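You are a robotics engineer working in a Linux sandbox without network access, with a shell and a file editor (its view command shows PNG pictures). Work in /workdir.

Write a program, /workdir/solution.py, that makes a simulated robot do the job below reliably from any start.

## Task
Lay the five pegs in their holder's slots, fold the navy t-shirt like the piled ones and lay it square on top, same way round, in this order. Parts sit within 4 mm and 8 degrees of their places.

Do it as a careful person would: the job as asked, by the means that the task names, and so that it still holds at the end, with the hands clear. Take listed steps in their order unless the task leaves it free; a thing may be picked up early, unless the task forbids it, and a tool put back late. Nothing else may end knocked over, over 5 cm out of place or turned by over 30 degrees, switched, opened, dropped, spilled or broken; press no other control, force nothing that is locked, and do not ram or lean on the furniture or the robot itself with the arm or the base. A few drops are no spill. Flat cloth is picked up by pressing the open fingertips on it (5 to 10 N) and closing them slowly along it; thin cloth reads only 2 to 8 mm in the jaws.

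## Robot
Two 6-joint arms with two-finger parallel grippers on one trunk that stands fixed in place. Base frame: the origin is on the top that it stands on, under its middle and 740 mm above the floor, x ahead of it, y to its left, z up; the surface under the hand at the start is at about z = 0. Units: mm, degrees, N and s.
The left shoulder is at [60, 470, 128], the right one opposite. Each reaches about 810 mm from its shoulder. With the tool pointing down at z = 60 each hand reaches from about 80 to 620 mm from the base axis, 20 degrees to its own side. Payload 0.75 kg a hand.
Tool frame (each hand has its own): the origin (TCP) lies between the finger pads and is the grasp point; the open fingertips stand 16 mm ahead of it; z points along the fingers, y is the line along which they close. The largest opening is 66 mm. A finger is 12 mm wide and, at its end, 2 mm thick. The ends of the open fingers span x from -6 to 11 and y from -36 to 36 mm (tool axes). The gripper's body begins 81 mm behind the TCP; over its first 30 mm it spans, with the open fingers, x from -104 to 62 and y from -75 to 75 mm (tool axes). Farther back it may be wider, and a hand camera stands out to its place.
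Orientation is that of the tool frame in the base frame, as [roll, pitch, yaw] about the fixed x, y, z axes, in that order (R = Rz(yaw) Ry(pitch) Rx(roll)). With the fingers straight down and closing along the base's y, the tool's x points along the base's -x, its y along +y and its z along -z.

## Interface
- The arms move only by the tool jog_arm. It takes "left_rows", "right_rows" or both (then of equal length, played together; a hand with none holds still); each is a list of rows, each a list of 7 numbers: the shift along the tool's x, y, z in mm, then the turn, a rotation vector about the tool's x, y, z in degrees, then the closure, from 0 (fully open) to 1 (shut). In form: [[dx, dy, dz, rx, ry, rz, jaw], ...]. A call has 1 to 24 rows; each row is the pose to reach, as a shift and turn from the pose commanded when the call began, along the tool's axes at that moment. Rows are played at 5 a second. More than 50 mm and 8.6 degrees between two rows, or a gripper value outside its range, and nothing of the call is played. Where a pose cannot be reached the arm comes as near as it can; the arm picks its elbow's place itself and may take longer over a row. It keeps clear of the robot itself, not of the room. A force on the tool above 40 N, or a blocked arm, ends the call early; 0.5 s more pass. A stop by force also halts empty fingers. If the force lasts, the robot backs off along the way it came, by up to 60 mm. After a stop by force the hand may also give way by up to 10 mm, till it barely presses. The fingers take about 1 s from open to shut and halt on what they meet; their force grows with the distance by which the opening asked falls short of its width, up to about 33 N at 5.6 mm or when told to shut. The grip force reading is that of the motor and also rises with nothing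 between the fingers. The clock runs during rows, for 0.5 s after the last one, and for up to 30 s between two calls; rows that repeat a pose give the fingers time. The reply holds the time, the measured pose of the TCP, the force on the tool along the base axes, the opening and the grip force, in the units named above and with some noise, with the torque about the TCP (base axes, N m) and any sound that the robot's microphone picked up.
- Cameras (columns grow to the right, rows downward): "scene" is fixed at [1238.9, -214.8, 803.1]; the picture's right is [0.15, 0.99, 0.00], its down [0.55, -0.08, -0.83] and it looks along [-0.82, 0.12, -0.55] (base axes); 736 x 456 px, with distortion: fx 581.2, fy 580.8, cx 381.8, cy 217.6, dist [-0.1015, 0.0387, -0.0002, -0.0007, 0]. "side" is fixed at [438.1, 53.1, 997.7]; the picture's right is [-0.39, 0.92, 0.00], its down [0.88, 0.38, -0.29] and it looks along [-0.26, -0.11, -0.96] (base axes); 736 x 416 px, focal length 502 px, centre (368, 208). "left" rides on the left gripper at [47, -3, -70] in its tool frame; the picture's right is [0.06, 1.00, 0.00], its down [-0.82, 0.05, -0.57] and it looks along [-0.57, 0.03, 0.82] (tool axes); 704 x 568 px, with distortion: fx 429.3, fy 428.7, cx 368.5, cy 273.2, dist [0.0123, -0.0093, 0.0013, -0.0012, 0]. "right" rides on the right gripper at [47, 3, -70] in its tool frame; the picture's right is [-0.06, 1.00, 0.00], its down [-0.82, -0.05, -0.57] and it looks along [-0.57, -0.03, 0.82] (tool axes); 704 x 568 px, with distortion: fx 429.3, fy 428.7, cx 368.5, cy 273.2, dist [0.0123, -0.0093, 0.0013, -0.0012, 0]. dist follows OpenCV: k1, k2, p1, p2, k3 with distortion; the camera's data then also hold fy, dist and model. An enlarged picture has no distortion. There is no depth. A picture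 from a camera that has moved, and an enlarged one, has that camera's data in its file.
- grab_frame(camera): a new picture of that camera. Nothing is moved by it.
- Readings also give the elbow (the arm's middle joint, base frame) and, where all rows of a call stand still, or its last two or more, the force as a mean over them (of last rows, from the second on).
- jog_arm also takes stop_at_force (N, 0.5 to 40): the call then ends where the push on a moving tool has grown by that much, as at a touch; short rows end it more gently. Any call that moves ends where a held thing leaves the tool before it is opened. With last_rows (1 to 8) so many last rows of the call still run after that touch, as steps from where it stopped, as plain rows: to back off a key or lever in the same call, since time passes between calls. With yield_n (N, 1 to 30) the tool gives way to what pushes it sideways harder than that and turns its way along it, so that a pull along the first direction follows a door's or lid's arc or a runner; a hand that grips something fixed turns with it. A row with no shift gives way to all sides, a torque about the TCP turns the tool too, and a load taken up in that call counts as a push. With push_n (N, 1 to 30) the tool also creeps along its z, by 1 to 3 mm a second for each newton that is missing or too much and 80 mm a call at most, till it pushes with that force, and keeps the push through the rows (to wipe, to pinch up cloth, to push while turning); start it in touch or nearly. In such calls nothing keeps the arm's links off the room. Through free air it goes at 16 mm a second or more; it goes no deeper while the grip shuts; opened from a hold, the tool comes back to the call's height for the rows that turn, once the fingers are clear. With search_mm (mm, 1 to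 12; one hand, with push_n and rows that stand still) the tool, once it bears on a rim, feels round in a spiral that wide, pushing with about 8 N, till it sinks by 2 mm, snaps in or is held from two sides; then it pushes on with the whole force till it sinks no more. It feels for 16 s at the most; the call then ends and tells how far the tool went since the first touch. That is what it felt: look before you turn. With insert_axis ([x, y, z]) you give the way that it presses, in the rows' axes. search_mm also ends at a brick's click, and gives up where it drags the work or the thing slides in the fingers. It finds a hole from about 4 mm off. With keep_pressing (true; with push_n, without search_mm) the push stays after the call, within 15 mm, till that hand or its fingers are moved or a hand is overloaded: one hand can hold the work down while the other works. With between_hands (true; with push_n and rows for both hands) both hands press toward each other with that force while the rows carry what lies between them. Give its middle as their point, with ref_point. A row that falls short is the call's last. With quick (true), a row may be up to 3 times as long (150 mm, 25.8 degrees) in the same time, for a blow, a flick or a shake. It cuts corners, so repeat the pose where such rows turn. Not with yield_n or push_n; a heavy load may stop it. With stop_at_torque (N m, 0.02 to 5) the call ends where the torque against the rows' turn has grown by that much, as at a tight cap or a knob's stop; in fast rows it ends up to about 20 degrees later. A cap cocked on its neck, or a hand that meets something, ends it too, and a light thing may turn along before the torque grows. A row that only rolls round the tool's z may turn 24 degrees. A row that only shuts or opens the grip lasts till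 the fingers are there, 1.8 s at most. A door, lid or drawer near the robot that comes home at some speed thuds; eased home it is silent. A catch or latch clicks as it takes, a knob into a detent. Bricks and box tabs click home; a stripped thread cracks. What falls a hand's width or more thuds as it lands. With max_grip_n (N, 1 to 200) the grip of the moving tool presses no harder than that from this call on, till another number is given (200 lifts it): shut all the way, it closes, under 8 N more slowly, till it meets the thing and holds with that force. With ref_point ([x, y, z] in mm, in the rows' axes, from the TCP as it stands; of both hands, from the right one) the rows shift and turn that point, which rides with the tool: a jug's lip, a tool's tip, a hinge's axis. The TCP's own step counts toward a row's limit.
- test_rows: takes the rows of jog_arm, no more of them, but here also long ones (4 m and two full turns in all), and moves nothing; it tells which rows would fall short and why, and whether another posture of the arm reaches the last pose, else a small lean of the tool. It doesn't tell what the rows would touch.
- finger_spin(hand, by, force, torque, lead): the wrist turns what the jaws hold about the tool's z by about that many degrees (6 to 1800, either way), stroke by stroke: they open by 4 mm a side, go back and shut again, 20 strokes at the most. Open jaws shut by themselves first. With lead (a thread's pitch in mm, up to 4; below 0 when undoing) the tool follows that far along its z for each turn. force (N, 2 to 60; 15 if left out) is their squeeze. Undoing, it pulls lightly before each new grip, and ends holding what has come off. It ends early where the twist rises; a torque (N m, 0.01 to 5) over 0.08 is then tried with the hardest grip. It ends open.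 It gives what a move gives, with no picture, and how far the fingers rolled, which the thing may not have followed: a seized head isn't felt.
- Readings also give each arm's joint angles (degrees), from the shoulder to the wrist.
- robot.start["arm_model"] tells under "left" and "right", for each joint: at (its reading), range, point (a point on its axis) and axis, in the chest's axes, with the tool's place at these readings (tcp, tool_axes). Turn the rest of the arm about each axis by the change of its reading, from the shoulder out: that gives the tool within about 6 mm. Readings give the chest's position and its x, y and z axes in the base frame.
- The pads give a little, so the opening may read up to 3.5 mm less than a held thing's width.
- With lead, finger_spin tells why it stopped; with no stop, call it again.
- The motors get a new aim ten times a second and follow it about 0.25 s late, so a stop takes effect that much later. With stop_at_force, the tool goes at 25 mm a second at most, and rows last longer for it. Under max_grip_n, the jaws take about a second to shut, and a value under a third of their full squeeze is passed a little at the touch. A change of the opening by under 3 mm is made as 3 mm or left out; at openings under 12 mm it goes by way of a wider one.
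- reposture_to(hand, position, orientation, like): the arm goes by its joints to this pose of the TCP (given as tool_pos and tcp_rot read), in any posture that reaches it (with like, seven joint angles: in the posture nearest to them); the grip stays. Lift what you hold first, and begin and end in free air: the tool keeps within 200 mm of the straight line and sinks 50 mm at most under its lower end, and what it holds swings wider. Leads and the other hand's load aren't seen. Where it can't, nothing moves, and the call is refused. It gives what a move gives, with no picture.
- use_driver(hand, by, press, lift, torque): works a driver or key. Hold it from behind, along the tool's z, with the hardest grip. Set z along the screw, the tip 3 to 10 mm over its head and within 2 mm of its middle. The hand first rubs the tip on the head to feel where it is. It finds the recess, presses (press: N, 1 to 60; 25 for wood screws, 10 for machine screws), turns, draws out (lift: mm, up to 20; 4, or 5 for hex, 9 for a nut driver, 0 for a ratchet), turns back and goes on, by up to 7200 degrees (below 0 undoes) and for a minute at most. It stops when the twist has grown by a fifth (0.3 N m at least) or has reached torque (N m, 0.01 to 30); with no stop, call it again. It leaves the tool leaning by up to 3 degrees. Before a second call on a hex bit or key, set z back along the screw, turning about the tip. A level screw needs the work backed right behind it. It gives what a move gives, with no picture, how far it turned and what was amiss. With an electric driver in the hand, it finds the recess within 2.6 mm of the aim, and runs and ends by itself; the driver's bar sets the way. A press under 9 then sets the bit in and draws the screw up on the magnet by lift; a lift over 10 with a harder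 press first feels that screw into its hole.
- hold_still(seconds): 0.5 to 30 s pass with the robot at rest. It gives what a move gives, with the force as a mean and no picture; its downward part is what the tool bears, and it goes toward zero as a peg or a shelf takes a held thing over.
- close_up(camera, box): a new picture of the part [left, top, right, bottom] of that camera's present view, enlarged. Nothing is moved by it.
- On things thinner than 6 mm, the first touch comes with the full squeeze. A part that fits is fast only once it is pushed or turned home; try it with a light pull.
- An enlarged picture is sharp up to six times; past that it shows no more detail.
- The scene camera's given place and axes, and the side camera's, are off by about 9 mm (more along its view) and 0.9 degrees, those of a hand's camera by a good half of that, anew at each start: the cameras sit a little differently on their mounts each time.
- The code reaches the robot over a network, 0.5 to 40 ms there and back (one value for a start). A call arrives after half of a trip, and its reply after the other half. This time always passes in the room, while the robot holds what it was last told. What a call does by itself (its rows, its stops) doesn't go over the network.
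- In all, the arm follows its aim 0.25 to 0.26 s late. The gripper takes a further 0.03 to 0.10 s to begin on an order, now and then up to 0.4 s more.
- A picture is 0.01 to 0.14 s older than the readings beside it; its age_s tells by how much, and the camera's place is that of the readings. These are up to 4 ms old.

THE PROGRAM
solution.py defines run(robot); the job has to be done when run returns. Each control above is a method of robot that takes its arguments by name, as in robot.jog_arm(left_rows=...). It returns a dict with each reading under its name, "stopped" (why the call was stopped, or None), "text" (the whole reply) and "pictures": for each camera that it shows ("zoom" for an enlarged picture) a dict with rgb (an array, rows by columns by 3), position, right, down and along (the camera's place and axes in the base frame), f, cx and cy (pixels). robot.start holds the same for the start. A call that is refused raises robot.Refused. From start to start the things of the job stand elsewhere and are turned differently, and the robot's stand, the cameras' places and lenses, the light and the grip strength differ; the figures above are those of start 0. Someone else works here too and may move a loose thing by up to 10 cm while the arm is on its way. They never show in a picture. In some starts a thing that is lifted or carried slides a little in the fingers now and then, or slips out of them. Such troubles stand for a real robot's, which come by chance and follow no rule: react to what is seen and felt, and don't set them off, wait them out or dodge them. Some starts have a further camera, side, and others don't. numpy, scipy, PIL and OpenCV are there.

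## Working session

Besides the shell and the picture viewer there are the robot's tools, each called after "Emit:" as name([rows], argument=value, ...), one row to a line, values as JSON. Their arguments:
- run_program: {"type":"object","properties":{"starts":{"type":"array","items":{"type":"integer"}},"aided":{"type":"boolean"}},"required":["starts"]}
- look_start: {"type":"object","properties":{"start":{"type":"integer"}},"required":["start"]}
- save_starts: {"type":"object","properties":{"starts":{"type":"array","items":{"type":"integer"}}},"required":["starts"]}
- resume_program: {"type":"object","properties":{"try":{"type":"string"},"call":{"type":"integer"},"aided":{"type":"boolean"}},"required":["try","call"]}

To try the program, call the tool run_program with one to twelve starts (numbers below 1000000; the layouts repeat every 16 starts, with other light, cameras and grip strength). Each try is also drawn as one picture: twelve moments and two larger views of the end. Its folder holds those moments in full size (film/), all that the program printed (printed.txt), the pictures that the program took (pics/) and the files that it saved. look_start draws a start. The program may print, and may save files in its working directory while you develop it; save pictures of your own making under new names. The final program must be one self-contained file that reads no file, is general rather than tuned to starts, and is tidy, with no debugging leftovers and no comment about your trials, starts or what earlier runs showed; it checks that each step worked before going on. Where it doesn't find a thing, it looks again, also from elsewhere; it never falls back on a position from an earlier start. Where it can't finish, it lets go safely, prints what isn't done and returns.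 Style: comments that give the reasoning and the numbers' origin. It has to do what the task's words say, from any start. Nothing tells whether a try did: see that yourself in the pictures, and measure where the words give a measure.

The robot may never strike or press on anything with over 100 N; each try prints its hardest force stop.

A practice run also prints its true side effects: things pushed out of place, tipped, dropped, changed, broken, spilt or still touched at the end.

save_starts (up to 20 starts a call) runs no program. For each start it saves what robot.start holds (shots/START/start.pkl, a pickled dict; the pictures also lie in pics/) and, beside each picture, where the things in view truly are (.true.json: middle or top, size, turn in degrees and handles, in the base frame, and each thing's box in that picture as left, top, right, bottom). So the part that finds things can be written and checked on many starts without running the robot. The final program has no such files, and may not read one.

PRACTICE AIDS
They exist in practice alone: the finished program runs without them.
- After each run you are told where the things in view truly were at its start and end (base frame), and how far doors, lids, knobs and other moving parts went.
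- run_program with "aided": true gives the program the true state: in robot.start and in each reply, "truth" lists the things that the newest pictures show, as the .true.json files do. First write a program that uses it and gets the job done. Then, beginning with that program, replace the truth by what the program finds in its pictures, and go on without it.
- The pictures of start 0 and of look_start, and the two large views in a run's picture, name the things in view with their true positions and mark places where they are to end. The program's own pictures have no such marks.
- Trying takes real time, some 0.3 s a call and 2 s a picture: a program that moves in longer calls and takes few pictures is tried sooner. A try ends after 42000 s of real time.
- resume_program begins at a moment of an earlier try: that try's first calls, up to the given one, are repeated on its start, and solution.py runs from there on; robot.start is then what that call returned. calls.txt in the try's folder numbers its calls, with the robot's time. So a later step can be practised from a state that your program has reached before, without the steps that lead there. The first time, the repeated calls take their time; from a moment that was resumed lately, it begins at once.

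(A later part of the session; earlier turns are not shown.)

View /workdir/v/m.png

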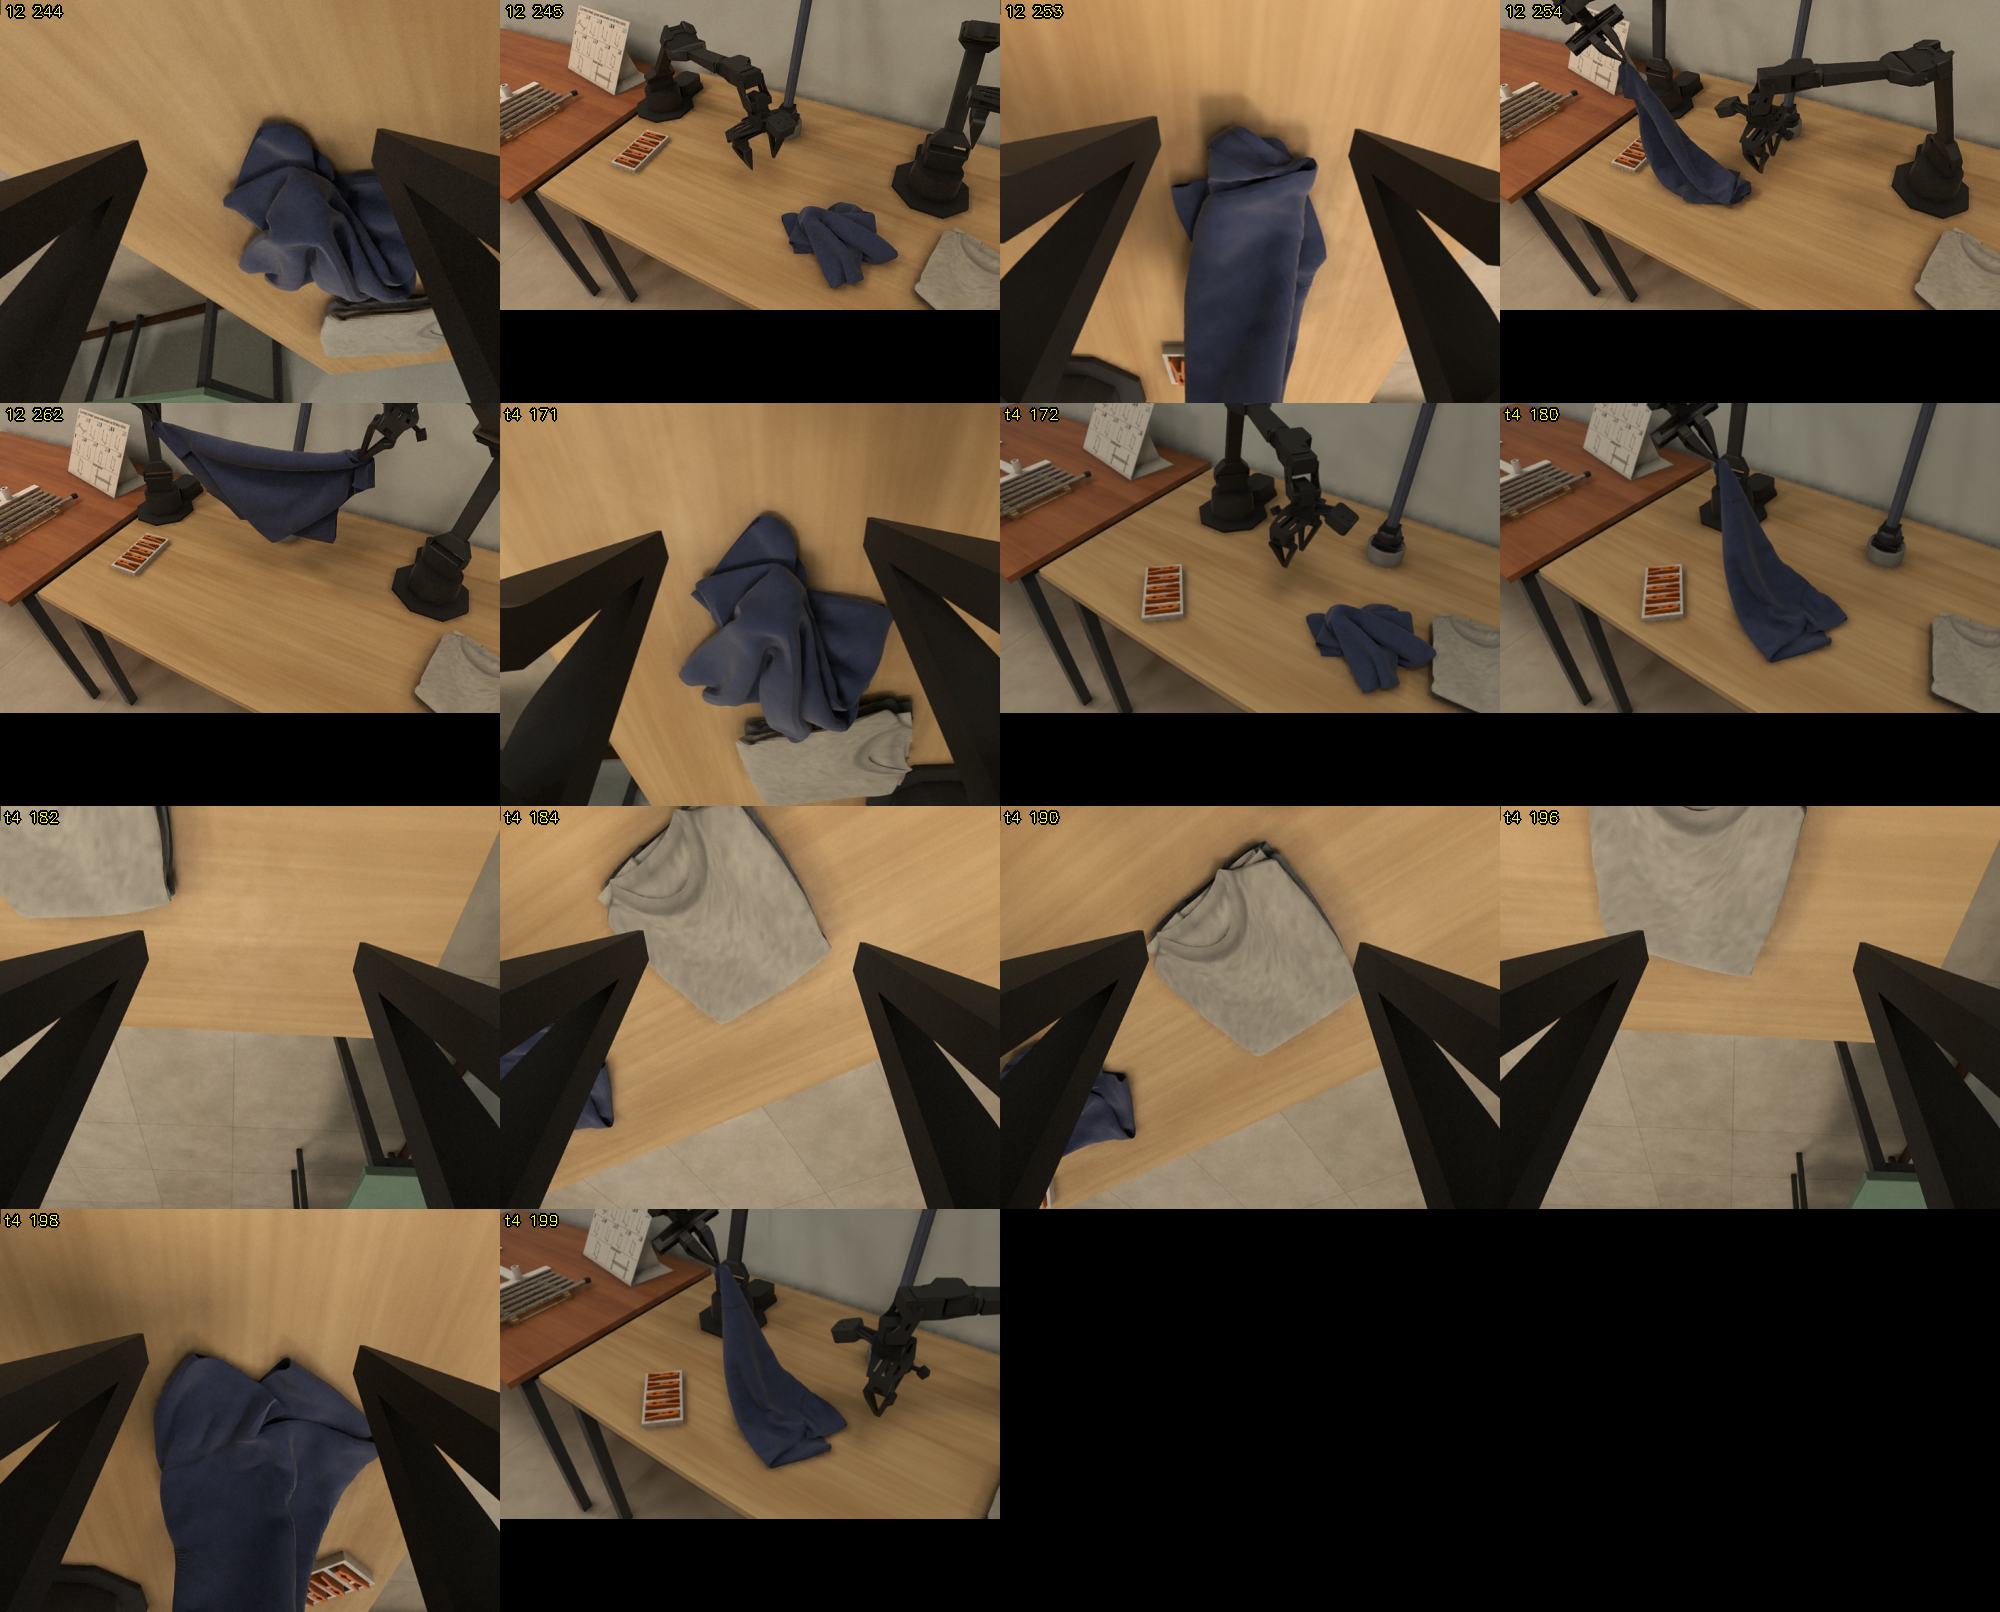

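```bash
cd /workdir && wc -l src/*.py && cat src/80_shirt.py
```

```text
    89 src/10_geometry.py
   297 src/20_arm.py
   373 src/30_sight.py
   241 src/40_calibration.py
   364 src/50_pegs.py
   130 src/60_cloth_sight.py
   202 src/70_slide.py
   458 src/80_shirt.py
    22 src/90_run.py
   104 src/dev.py
  2280 total
# --------------------------------------------------------------------- shirt

def cloth_grip(arm, place, yaw, opening, lean=24, z=0.0):
    """The step for a pinch. Leaning fingers raise a thicker ridge than upright ones."""
    for angle in sorted(range(-20, 52, 2), key=lambda angle: abs(angle - lean)):
        if all(arm.reaches(tool_pose(at_height(place, z + above), yaw, angle * toward(yaw)))
               for above in (-8, 40)):
            return step(at_height(place, z), yaw, angle * toward(yaw), opening)
    raise Setback(f"the {arm.name} hand cannot reach the shirt")


def arch(start, end, height, z_end, legs=6):
    """Steps along a half ellipse between two places, which turns a flap of cloth over."""
    turns = np.linspace(0, np.pi, legs + 1)[1:]
    return [step(at_height(start[:2] + (end[:2] - start[:2]) * (1 - np.cos(turn)) / 2,
                           max(height * np.sin(turn), z_end))) for turn in turns]


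class ClothHands:
    """Pinching, carrying and letting go of cloth."""

    def __init__(self, cell):
        self.cell, self.hands, self.eyes = cell, cell.hands, cell.eyes

    def look_from(self, steps, z=4.0):
        """A chart from these hands' cameras; the scene camera fills in what they miss."""
        self.hands.move({arm: [self.cell.rise_step(arm, 90), pose_step, step(rows=2)]
                         for arm, pose_step in steps.items()}, stride=46)
        return Chart([self.eyes.look(name) for name in [arm.name for arm in steps] + ["scene"]], z)

    def survey_step(self, arm, lean=0):
        return step((335, arm.side * 225, 360), -90 * arm.side, (0, -arm.side * lean), FULL_OPENING)

    def survey(self, z=4.0, lean=0):
        """The middle of the table, each side edge of the shirt from the hand that faces it.

        Upright the hands see out to the sleeves; leaning they see all of the midline.
        """
        return self.look_from({arm: self.survey_step(arm, lean) for arm in self.hands.both}, z)

    def pinch(self, grips, least=1.5):
        """Press the open fingertips on the cloth and close them; True once all hold some.

        One layer reads 2 mm in the jaws, and less than that slips out.
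        """
        high = 60
        for _ in range(3):
            def above(height):
                return {arm: dict(grip, tip=grip["tip"] + (0, 0, height))
                        for arm, grip in grips.items()}
            self.hands.move({arm: [self.cell.rise_step(arm, high), above(high)[arm], above(16)[arm]]
                             for arm in grips}, stride=46)
            self.hands.move({arm: [pose_step] for arm, pose_step in above(7).items()})
            # Closing by 10 mm a row is slow enough to gather the cloth.
            rows = np.ceil((max(grip["opening"] for grip in grips.values()) - 16) / 10.5)
            self.hands.press({arm: [step(rows=2), step(opening=16, rows=rows)] for arm in grips}, 7)
            self.hands.move({arm: [step(opening=0, rows=2)] for arm in grips})
            log("  pinch", [(arm.name, arm.width, arm.tip, arm.tip[:2] - grip["tip"][:2], round(norm(grip["lean"]))) for arm, grip in grips.items()])  #dev
            grips = {arm: dict(grip, opening=min(grip["opening"] + 6, 60))
                     for arm, grip in grips.items() if arm.width < least}
            if not grips:
                return True
            self.hands.move({arm: [step(arm.aim["tip"] + (0, 0, 6), opening=grip["opening"], rows=3)]
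                             for arm, grip in grips.items()})
            high = 30
        return False

    def take_corner(self, arm, place, way, yaw, z=0.0):
        """Pinch the corner that lies farthest along a heading, from about this yaw.

        place is where to look for it first. Returns how far from it the hand holds the cloth.
        """
        for _ in range(6):
            chart = self.look_from({arm: self.over_corner(arm, place, yaw)}, z + 4)
            expected, place = place, utmost(chart.cloth(), way)
            log("  corner", arm.name, expected, place, truth_shirt())  #dev
            if norm(place - expected) < 60:  # or else it is looked at again from nearer
                self.pinch({arm: cloth_grip(arm, *chart.grip_near(place, yaw, 46), 46, z=z)})
                if self.holds(arm):
                    return norm(arm.tip[:2] - place)
        raise Setback("a corner of the shirt cannot be picked up")

    def over_corner(self, arm, place, yaw):
        target = place + 25 * toward(yaw)
        for distance in (170, 230, 300):
            pose_step = vantage(arm, target, distance, wrap(yaw - arm.bearing(target)))
            if pose_step:
                return pose_step
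        return step(at_height(place, 170), yaw, (0, 0), FULL_OPENING)

    def holds(self, arm):
        return arm.aim["opening"] < 1 and arm.width > 0.6

    def carry(self, paths, stride=40.0, **options):
        """Move with the cloth, and make sure that it comes along."""
        if not (self.hands.move(paths, stride, **options) and all(map(self.holds, paths))):
            raise Setback("the shirt slipped out of the fingers")

    def lay(self, paths, stride=40.0):
        """The same for a path that ends on the table, where a slip does no harm."""
        if not self.hands.move(paths, stride) and any(
                norm(arm.tip - path[-1]["tip"]) > 60 for arm, path in paths.items()):
            raise Setback("the shirt slipped out of the fingers")

    def release(self, *arms, sweep=(0, 0, 0)):
        """Open the fingers, brush the pinched ridge over by sweep, and rise."""
        self.hands.move({arm: [step(opening=30 if any(sweep) else 44, rows=3),
                               step(arm.aim["tip"] + sweep, rows=3 if any(sweep) else 1),
                               step(arm.aim["tip"] + sweep + (0, 0, 70))] for arm in arms})

    def abreast(self, pose, span, lean, *legs):
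        """Paths for both hands, facing each other across a pose's x axis.

        lean is along that axis and toward each other. A leg is x, z and, for a pause, rows.
        """
        return {arm: [step(carry(pose, (x, arm.side * span / 2, z)), yaw_of(pose) - 90 * arm.side,
                           pose[:2, :2] @ (lean[0], -arm.side * lean[1]), rows=max(rows, default=1))
                      for x, z, *rows in legs] for arm in self.hands.both}


class ShirtJob:
    """Spreads the shirt face down midway between the arms, folds it and stacks it.

    Cloth keeps its shape only between two hands, and the pile lies where only the left
    one reaches. So the pile is slid nearer for the stacking, and slid back afterwards.
    """

    HALF_WIDTH, LENGTH = 104.0, 238.0  # of a piled shirt
    CLEAR = 297.0  # a sleeve reaches 260 mm from the middle

    def __init__(self, cell, holder_pose):
        self.cell, self.hands, self.cloth = cell, cell.hands, ClothHands(cell)
        self.left, self.right = cell.left, cell.right
        self.chart = self.cloth.survey()
        table = self.chart.table()
        self.front = Chart.PLACES[table][:, 0].max()
        log("table", self.front, Chart.PLACES[table][:, 1].min())  #dev
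        self.pile = Pile(cell, table)
        self.holder = None if holder_pose is None else Holder(cell, table, holder_pose)
        self.frame = None  # of the spread shirt, as for SHIRT_OUTLINE

    def run(self):
        """True once a look shows the folded shirt square on the pile."""
        for attempt in range(6):
            try:
                self.make_room()
                dev_stage(self, "room")  #dev
                self.spread(trails=min(attempt + 1, 3))
                dev_stage(self, "spread")  #dev
                self.fold_sides()
                dev_stage(self, "sides")  #dev
                self.fold_in_half()
                dev_stage(self, "half")  #dev
                self.fetch_pile()
                dev_stage(self, "fetch")  #dev
                self.stack()
                dev_stage(self, "stack")  #dev
                self.check_stack()
                return True
            except Setback as setback:
                print("Shirt:", setback)
                self.put_down()
                self.chart = self.cloth.survey()
                if dev_stage(self, "bad"): return False  #dev
        return False

    def put_down(self):
        """Trail what is still held onto the middle of the table, each side toward its own arm."""
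        holding = [arm for arm in (self.right, self.left) if self.cloth.holds(arm)][:1]
        for arm in self.hands.both:
            if arm not in holding:
                self.cloth.release(arm)
                self.cell.rest(arm)
        for arm in holding:
            self.hands.go(arm, self.cell.rise_step(arm, 200),
                          step((330, -120 * arm.side, 560), -60 * arm.side, (0, 0)),
                          step((330, 170 * arm.side, 70)), stride=46)
            self.cloth.release(arm)

    def make_room(self):
        if self.holder:
            self.cell.rest(self.left)
            self.holder.slide(lambda corners: corners.imag.max(-1) + self.CLEAR, self.chart.shirt)
        if self.pile.pose is None:
            self.pile.locate()

    # ---- spreading

    def spread(self, trails):
        """Lay the shirt flat.

        The lowest point of a hanging shirt is a corner. What sticks out of a heap mostly is
        one too; where that has failed, the hands take the lowest point by turns.
        """
        if norm(utmost(self.chart.cloth(), -90) - self.right.shoulder[:2]) > 700:
            self.hand_over(-90)
        arm = self.right
        bites = {arm: self.take_utmost(arm, -90)}
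        for _ in range(trails):
            self.trail(arm)
            arm = self.hands.other(arm)
            bites[arm] = self.cloth.take_corner(arm, np.array([330.0, 30 * arm.side]),
                                                90 * arm.side, -90 * arm.side)
        self.lay_out(self.find_sleeves(bites))

    def take_utmost(self, arm, way):
        """Pinch what sticks out farthest along a heading, with the camera clear of the heap."""
        corner = utmost(self.chart.cloth(), way)
        self.cell.rest(self.hands.other(arm))
        yaw = arm.bearing(corner) if norm(corner - arm.shoulder[:2]) > 600 else way + 180
        on_pile = np.all(np.abs(within(self.pile.pose, corner)) < Pile.HALF + 15)
        return self.cloth.take_corner(arm, corner, way, yaw, Pile.TOP * on_pile)

    def hand_over(self, way):
        """With the left hand, bring what lies farthest along a heading to the right one."""
        self.take_utmost(self.left, way)
        self.cloth.carry({self.left: [self.cell.rise_step(self.left, 120), step((330, 200, 350), -60, (0, 0)),
                                      step((330, 200, 560)), step((330, -150, 60))]}, stride=46)
        self.cloth.release(self.left)
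        self.chart = self.cloth.survey()

    def trail(self, arm):
        """Hang the shirt from one hand and trail it down, its lowest corner toward the other."""
        other, side = self.hands.other(arm), arm.side
        if self.cloth.holds(other):
            self.cloth.release(other)
            self.cell.rest(other)
        # It hangs some 520 mm long. A slanting descent keeps its end from curling under.
        self.cloth.carry({arm: [
            self.cell.rise_step(arm, 120), step((330, -60 * side, 350), -60 * side, (0, 0)),
            step((330, -120 * side, 600)), step(rows=5), step((330, -120 * side, 535)),
            step((330, 290 * side, 330), lean=(0, -50 * side))]}, stride=46)
        self.pile.covered = False

        def in_the_way(corners):
            return self.CLEAR - corners.imag.min(-1)
        if arm is self.right and in_the_way(self.pile.corners(*Slider.numbers(self.pile.pose))) > 12:
            self.pile.slide(in_the_way, Chart([self.cell.eyes.look("scene")]).shirt)

    def find_sleeves(self, bites, done=()):
        """Regrip until the shirt hangs by both sleeves. Returns the span of the hands.

        Held by a sleeve and the opposite hem corner and laid toward the robot, the shirt
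        shows its other sleeve, always with the same face up. Each hand takes its sleeve in
        that way; then neither sleeve is twisted, and the collar hangs on the far side.
        """
        for _ in range(7):
            span = np.clip(528 - sum(bites.values()), 430, 485)  # 528 from cuff to cuff
            log("  span", span, bites.values())  #dev
            free = self.hang_between(span)
            if free:
                self.lay(span + 25, (480, 400), (480, 380, 4), (170, 50))  # the diagonal is longer
                corner, done = (np.array([460.0, 120 * free.side]), 35, -115), {*done, free}
            else:
                free = next((arm for arm in self.hands.both if arm not in done), None)
                if not free:
                    return span
                self.lay(span, (190, 385), (240, 340), (470, 150), (480, 50))
                corner = (np.array([210.0, 165 * free.side]), 135, -90)
            self.cloth.release(free)
            place, way, yaw = corner
            bites[free] = self.cloth.take_corner(free, place, way * free.side, yaw * free.side)
        raise Setback("the shirt's sleeves are not to be found")

    def lay(self, span, *legs):
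        """Carry the shirt between the hands, midway between the arms."""
        self.cloth.carry(self.cloth.abreast(np.eye(4), span, (0, 30), *legs), stride=43)

    def hang_between(self, span):
        """Stretch the shirt between the hands. Returns the hand that has a hem corner, if any."""
        x, z = 250, 420  # the hem hangs 370 mm below the sleeves
        self.cloth.carry({arm: [step(arm.tip + (0, 0, 40))] for arm in self.hands.both})
        self.lay(span, (x + 40, z), (x, z), (x, z, 2))
        # From both sleeves it is 340 mm wide down to the hem, and seems less while it swings.
        # From a diagonal it tapers toward the free sleeve, on the side of the hem corner.
        for _ in range(3):
            self.lay(span, (x, z, 2))
            places = Chart([self.cell.eyes.look("scene")], 0, frame((x, 0, 0), (0, -90, 0))).cloth()
            width = np.mean([(places[:, 0] == height).sum() for height in (100, 120, 140)]) * Chart.CELL
            log("HANG", round(width), utmost(places, 180), truth_shirt())  #dev
            if width > 290:
                return None
            if width < 170:
                break
        lowest = places[places[:, 0] < places[:, 0].min() + 30]
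        return self.left if lowest[:, 1].mean() > 0 else self.right

    def lay_out(self, span):
        """Lay the shirt away from the robot, hem first, and draw it out by its shoulders.

        The collar hangs 130 mm below the hands. They stop where it touches, or it would be
        tucked under; that leaves a pleat across the chest.
        """
        self.lay(span, (72, 420), (72, 420, 3), (72, 372), (112, 330), (380, 135), (365, 25))
        self.cloth.release(*self.hands.both)
        self.chart, self.frame = self.cloth.survey(), np.eye(4)
        log("LAID", truth_shirt())  #dev
        hem = np.mean([self.border(np.array([250.0, y]), 180)[0] for y in (-100, 100)])
        edges = {arm: self.border(np.array([300.0, 85 * arm.side]), 0) for arm in self.hands.both}
        held = self.take({arm: edge + (-9, 6 * arm.side) for arm, edge in edges.items()},
                         (-90, 90), 36, lean=30)
        log("  hem", hem, edges.values(), held.values())  #dev
        # There the edge lies 455 mm from the hem, and the fingers hold it a little short.
        self.cloth.lay({arm: arch(place, place + (hem + 458 - edges[arm][0], 3 * arm.side), 60, 14)
                        for arm, place in held.items()}, stride=28)
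        self.cloth.release(*self.hands.both)
        self.frame = flat((hem + 473, 0), 0)
        self.check(SHIRT_OUTLINE, 0, "the shirt does not lie flat")

    def check(self, outline, lean, complaint):
        """Find the shirt's frame anew; nine tenths of its edge have to fit this outline."""
        self.chart = self.cloth.survey(6 if lean else 4, lean)
        edge = self.chart.edge(self.chart.shirt, self.chart.known)
        if len(edge) < 80:
            raise Setback("the shirt is not to be seen")
        self.frame, misses = fit_outline(edge, outline, [self.frame])
        log("CHECK", self.frame[:2, 3], round(yaw_of(self.frame), 1), np.percentile(misses, [50, 80, 90, 100]), truth_shirt())  #dev
        if np.percentile(misses, 90) > 20:
            raise Setback(complaint)

    # ---- folding; places are in the shirt's frame

    def border(self, place, way):
        """Where the cloth ends, going from a place along a heading."""
        places = within(self.frame @ flat(place, way), self.chart.cloth())
        along = places[np.abs(places[:, 1]) < 4, 0]
        return place + along.max(initial=0) * toward(way)

    def neck(self):
        return within(self.frame, self.chart.cloth())[:, 0].max()

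    def take(self, places, yaws, opening, lean=24, z=0.0, least=1.5):
        """Pinch at each hand's place. Returns the places at which they have the cloth."""
        grips = {arm: cloth_grip(arm, placed(self.frame, place), yaw_of(self.frame) + yaw,
                                 opening, lean, z) for (arm, place), yaw in zip(places.items(), yaws)}
        if not self.cloth.pinch(grips, least):
            raise Setback("the shirt's edge cannot be picked up")
        return {arm: within(self.frame, arm.tip) for arm in places}

    def turn_in(self, arm, edge, yaw, bite, x_end, height, z_end, sweep):
        """Turn a side edge over, so that the fold runs at a piled shirt's half width.

        One finger comes down 9 mm outside the edge and the other bite inside it.
        The leaning fingertips slide some 6 mm forward as they press.
        """
        side = arm.side
        self.take({arm: edge - (0, side * (bite - 9) / 2) - 6 * toward(yaw)}, [yaw], bite + 9,
                  least=0.8)
        end = placed(self.frame, (x_end, side * (2 * self.HALF_WIDTH + bite) - edge[1]))
        self.cloth.lay({arm: arch(arm.tip, end, height, z_end)}, stride=28)
        self.cloth.release(arm, sweep=-side * sweep * self.frame[:3, 1])
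        self.hands.go(arm, self.cloth.survey_step(arm), stride=46)

    def fold_sides(self):
        """The sleeves go first, since a hem corner that is turned in drags its sleeve along."""
        places = within(self.frame, self.chart.cloth())
        for arm, z_end, sweep in ((self.right, 14, 36), (self.left, 22, 30)):
            tip = utmost(places, 80 * arm.side) - (7, 0)
            log("  cuff", tip)  #dev
            self.turn_in(arm, tip, 0, 34, tip[0], 105, z_end, sweep)
        self.chart = self.cloth.survey()
        places = within(self.frame, self.chart.cloth())
        corners = {arm: utmost(places, 125 * arm.side) for arm in self.hands.both}
        hem = self.border(np.array([-400.0, 0]), 180)[0]
        middle = np.mean(list(corners.values()), axis=0) * (0, 1)
        log("  hem corners", corners.values(), hem, truth_shirt())  #dev
        self.frame = self.frame @ flat(middle, 0)
        for arm, corner in corners.items():
            self.turn_in(arm, corner - middle + (10, 0), 180, 26, hem + 25, 65, 14, 36)
        strip = mirrored([(-12, 20), (0, 56), (-30, self.HALF_WIDTH), (-473, self.HALF_WIDTH)])
        self.check(strip, 11, "the shirt's sides are not folded straight")

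    def end_grips(self, x, from_end, from_side):
        """Places in both corners of the end that lies toward the robot from x."""
        ends = {arm: self.border(np.array([x, 70.0 * arm.side]), 180) for arm in self.hands.both}
        return {arm: self.border(end + (25, 0), 90 * arm.side) - (25 - from_end, from_side * arm.side)
                for arm, end in ends.items()}

    def fold_in_half(self):
        """Lay the hem over onto the collar.

        The pinch curls the hem back. Kept taut both ways and let go in the air, the curl
        springs open, and reaches 45 mm beyond the fingers.
        """
        held = self.take(self.end_grips(-400, 10, 4), (-90, 90), 40, lean=28)
        log("  held", held.values())  #dev
        start, span = np.mean(list(held.values()), axis=0), norm(self.left.tip - self.right.tip)
        legs = [leg["tip"][::2] for leg in arch(start, np.array([-52.0, 0]), 215, 32, 8)]
        self.cloth.lay(self.cloth.abreast(self.frame, span + 20, (-20, 42), *legs), stride=35)
        self.cloth.release(*self.hands.both, sweep=20 * self.frame[:3, 0])
        self.check(self.packet, 11, "the shirt is not folded square")

    @property
    def packet(self):
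        return mirrored([(-8, 20), (0, 56), (-20, self.HALF_WIDTH), (-self.LENGTH, self.HALF_WIDTH)])

    # ---- stacking

    def out_of_reach(self, corners):
        """By how much a pile with these corners misses a place where both hands can work."""
        near, far = corners[..., 2], corners[..., 3]
        misses = (abs(far - number(self.right.shoulder)) - 735,  # the right arm's reach, leaning
                  175 - near.real,  # room for the right hand beside the pole
                  3 * (np.abs(np.angle(far - near, deg=True) + 8) - 15))
        return sum(np.maximum(miss, 0) for miss in misses)

    def fetch_pile(self):
        self.cell.rest(self.right)
        if self.pile.slide(self.out_of_reach, self.chart.shirt) > 40:
            raise Setback("the pile cannot be brought within reach of both hands")
        self.check(self.packet, 11, "the shirt is not folded square")

    def stack(self):
        """Lift the packet by its fold and lay it collar first on the pile, which turns it over."""
        grips = self.end_grips(-150, 12, 14)
        held = self.take(grips, (-90, 90), 46, lean=20, z=3, least=3)
        middle, span = np.mean(list(held.values()), axis=0), norm(self.left.tip - self.right.tip) + 16
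        length = 12 - np.mean([x for x, _ in grips.values()])
        log("  held", held.values(), length, span)  #dev
        # Going toward the collar as it rises peels the packet off the table.
        lift = self.cloth.abreast(self.frame @ flat(middle, 0), span, (0, 20),
                                  (25, 90), (90, 200), (110, 280), (60, 320))
        # Legs from the collar's place, as shares of what hangs below the fingers. They follow
        # the curve of a chain that is as taut as the friction of its laid part allows.
        collar = self.pile.pose @ flat((-length / 2, middle[1]), 0, Pile.TOP)
        shares = np.array([(-0.07, 1.2), (-0.07, 1.03), (0.13, 0.92), (0.38, 0.76), (0.62, 0.55),
                           (0.84, 0.31), (0.95, 0.16)])
        above, *legs = shares * (length - 18)
        hang = self.cloth.abreast(collar, span, (0, 20), above, (*above, 3))
        self.cloth.carry({arm: lift[arm] + hang[arm] for arm in held}, stride=35)
        dev_snap("scene")  #dev
        self.cloth.lay(self.cloth.abreast(collar, span, (-25, 30), *legs), stride=28)
        dev_zoom((*self.pile.pose[:2, 3], 50))  #dev
        self.cloth.release(*self.hands.both, sweep=20 * collar[:3, 0])
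        self.pile.covered = True

    def check_stack(self):
        """Each edge has to be within the task's 25 mm of the pile's."""
        self.cell.rest(self.right)
        laid_on = self.pile.pose
        self.pile.locate()
        places = within(laid_on, Chart([self.pile.view], Pile.TOP + 17).cloth())
        misses = np.array([places.min(0), places.max(0)]) - [(-132, -107), (112, 107)]
        log("STACK", misses.ravel(), truth_shirt(), truth_of(self.pile))  #dev
        dev_zoom((*self.pile.pose[:2, 3], 50))  #dev
        if np.abs(misses).max() > 25:
            raise Setback("the shirt does not lie square on the pile")

    def tidy(self):
        """Slide back what was slid aside. Returns the names of what is not back."""
        missing = []
        for slider in filter(None, (self.pile, self.holder)):
            self.cell.rest(self.hands.other(slider.arm))
            if not slider.slide_home():
                missing.append(slider.NAME)
        return missing
```

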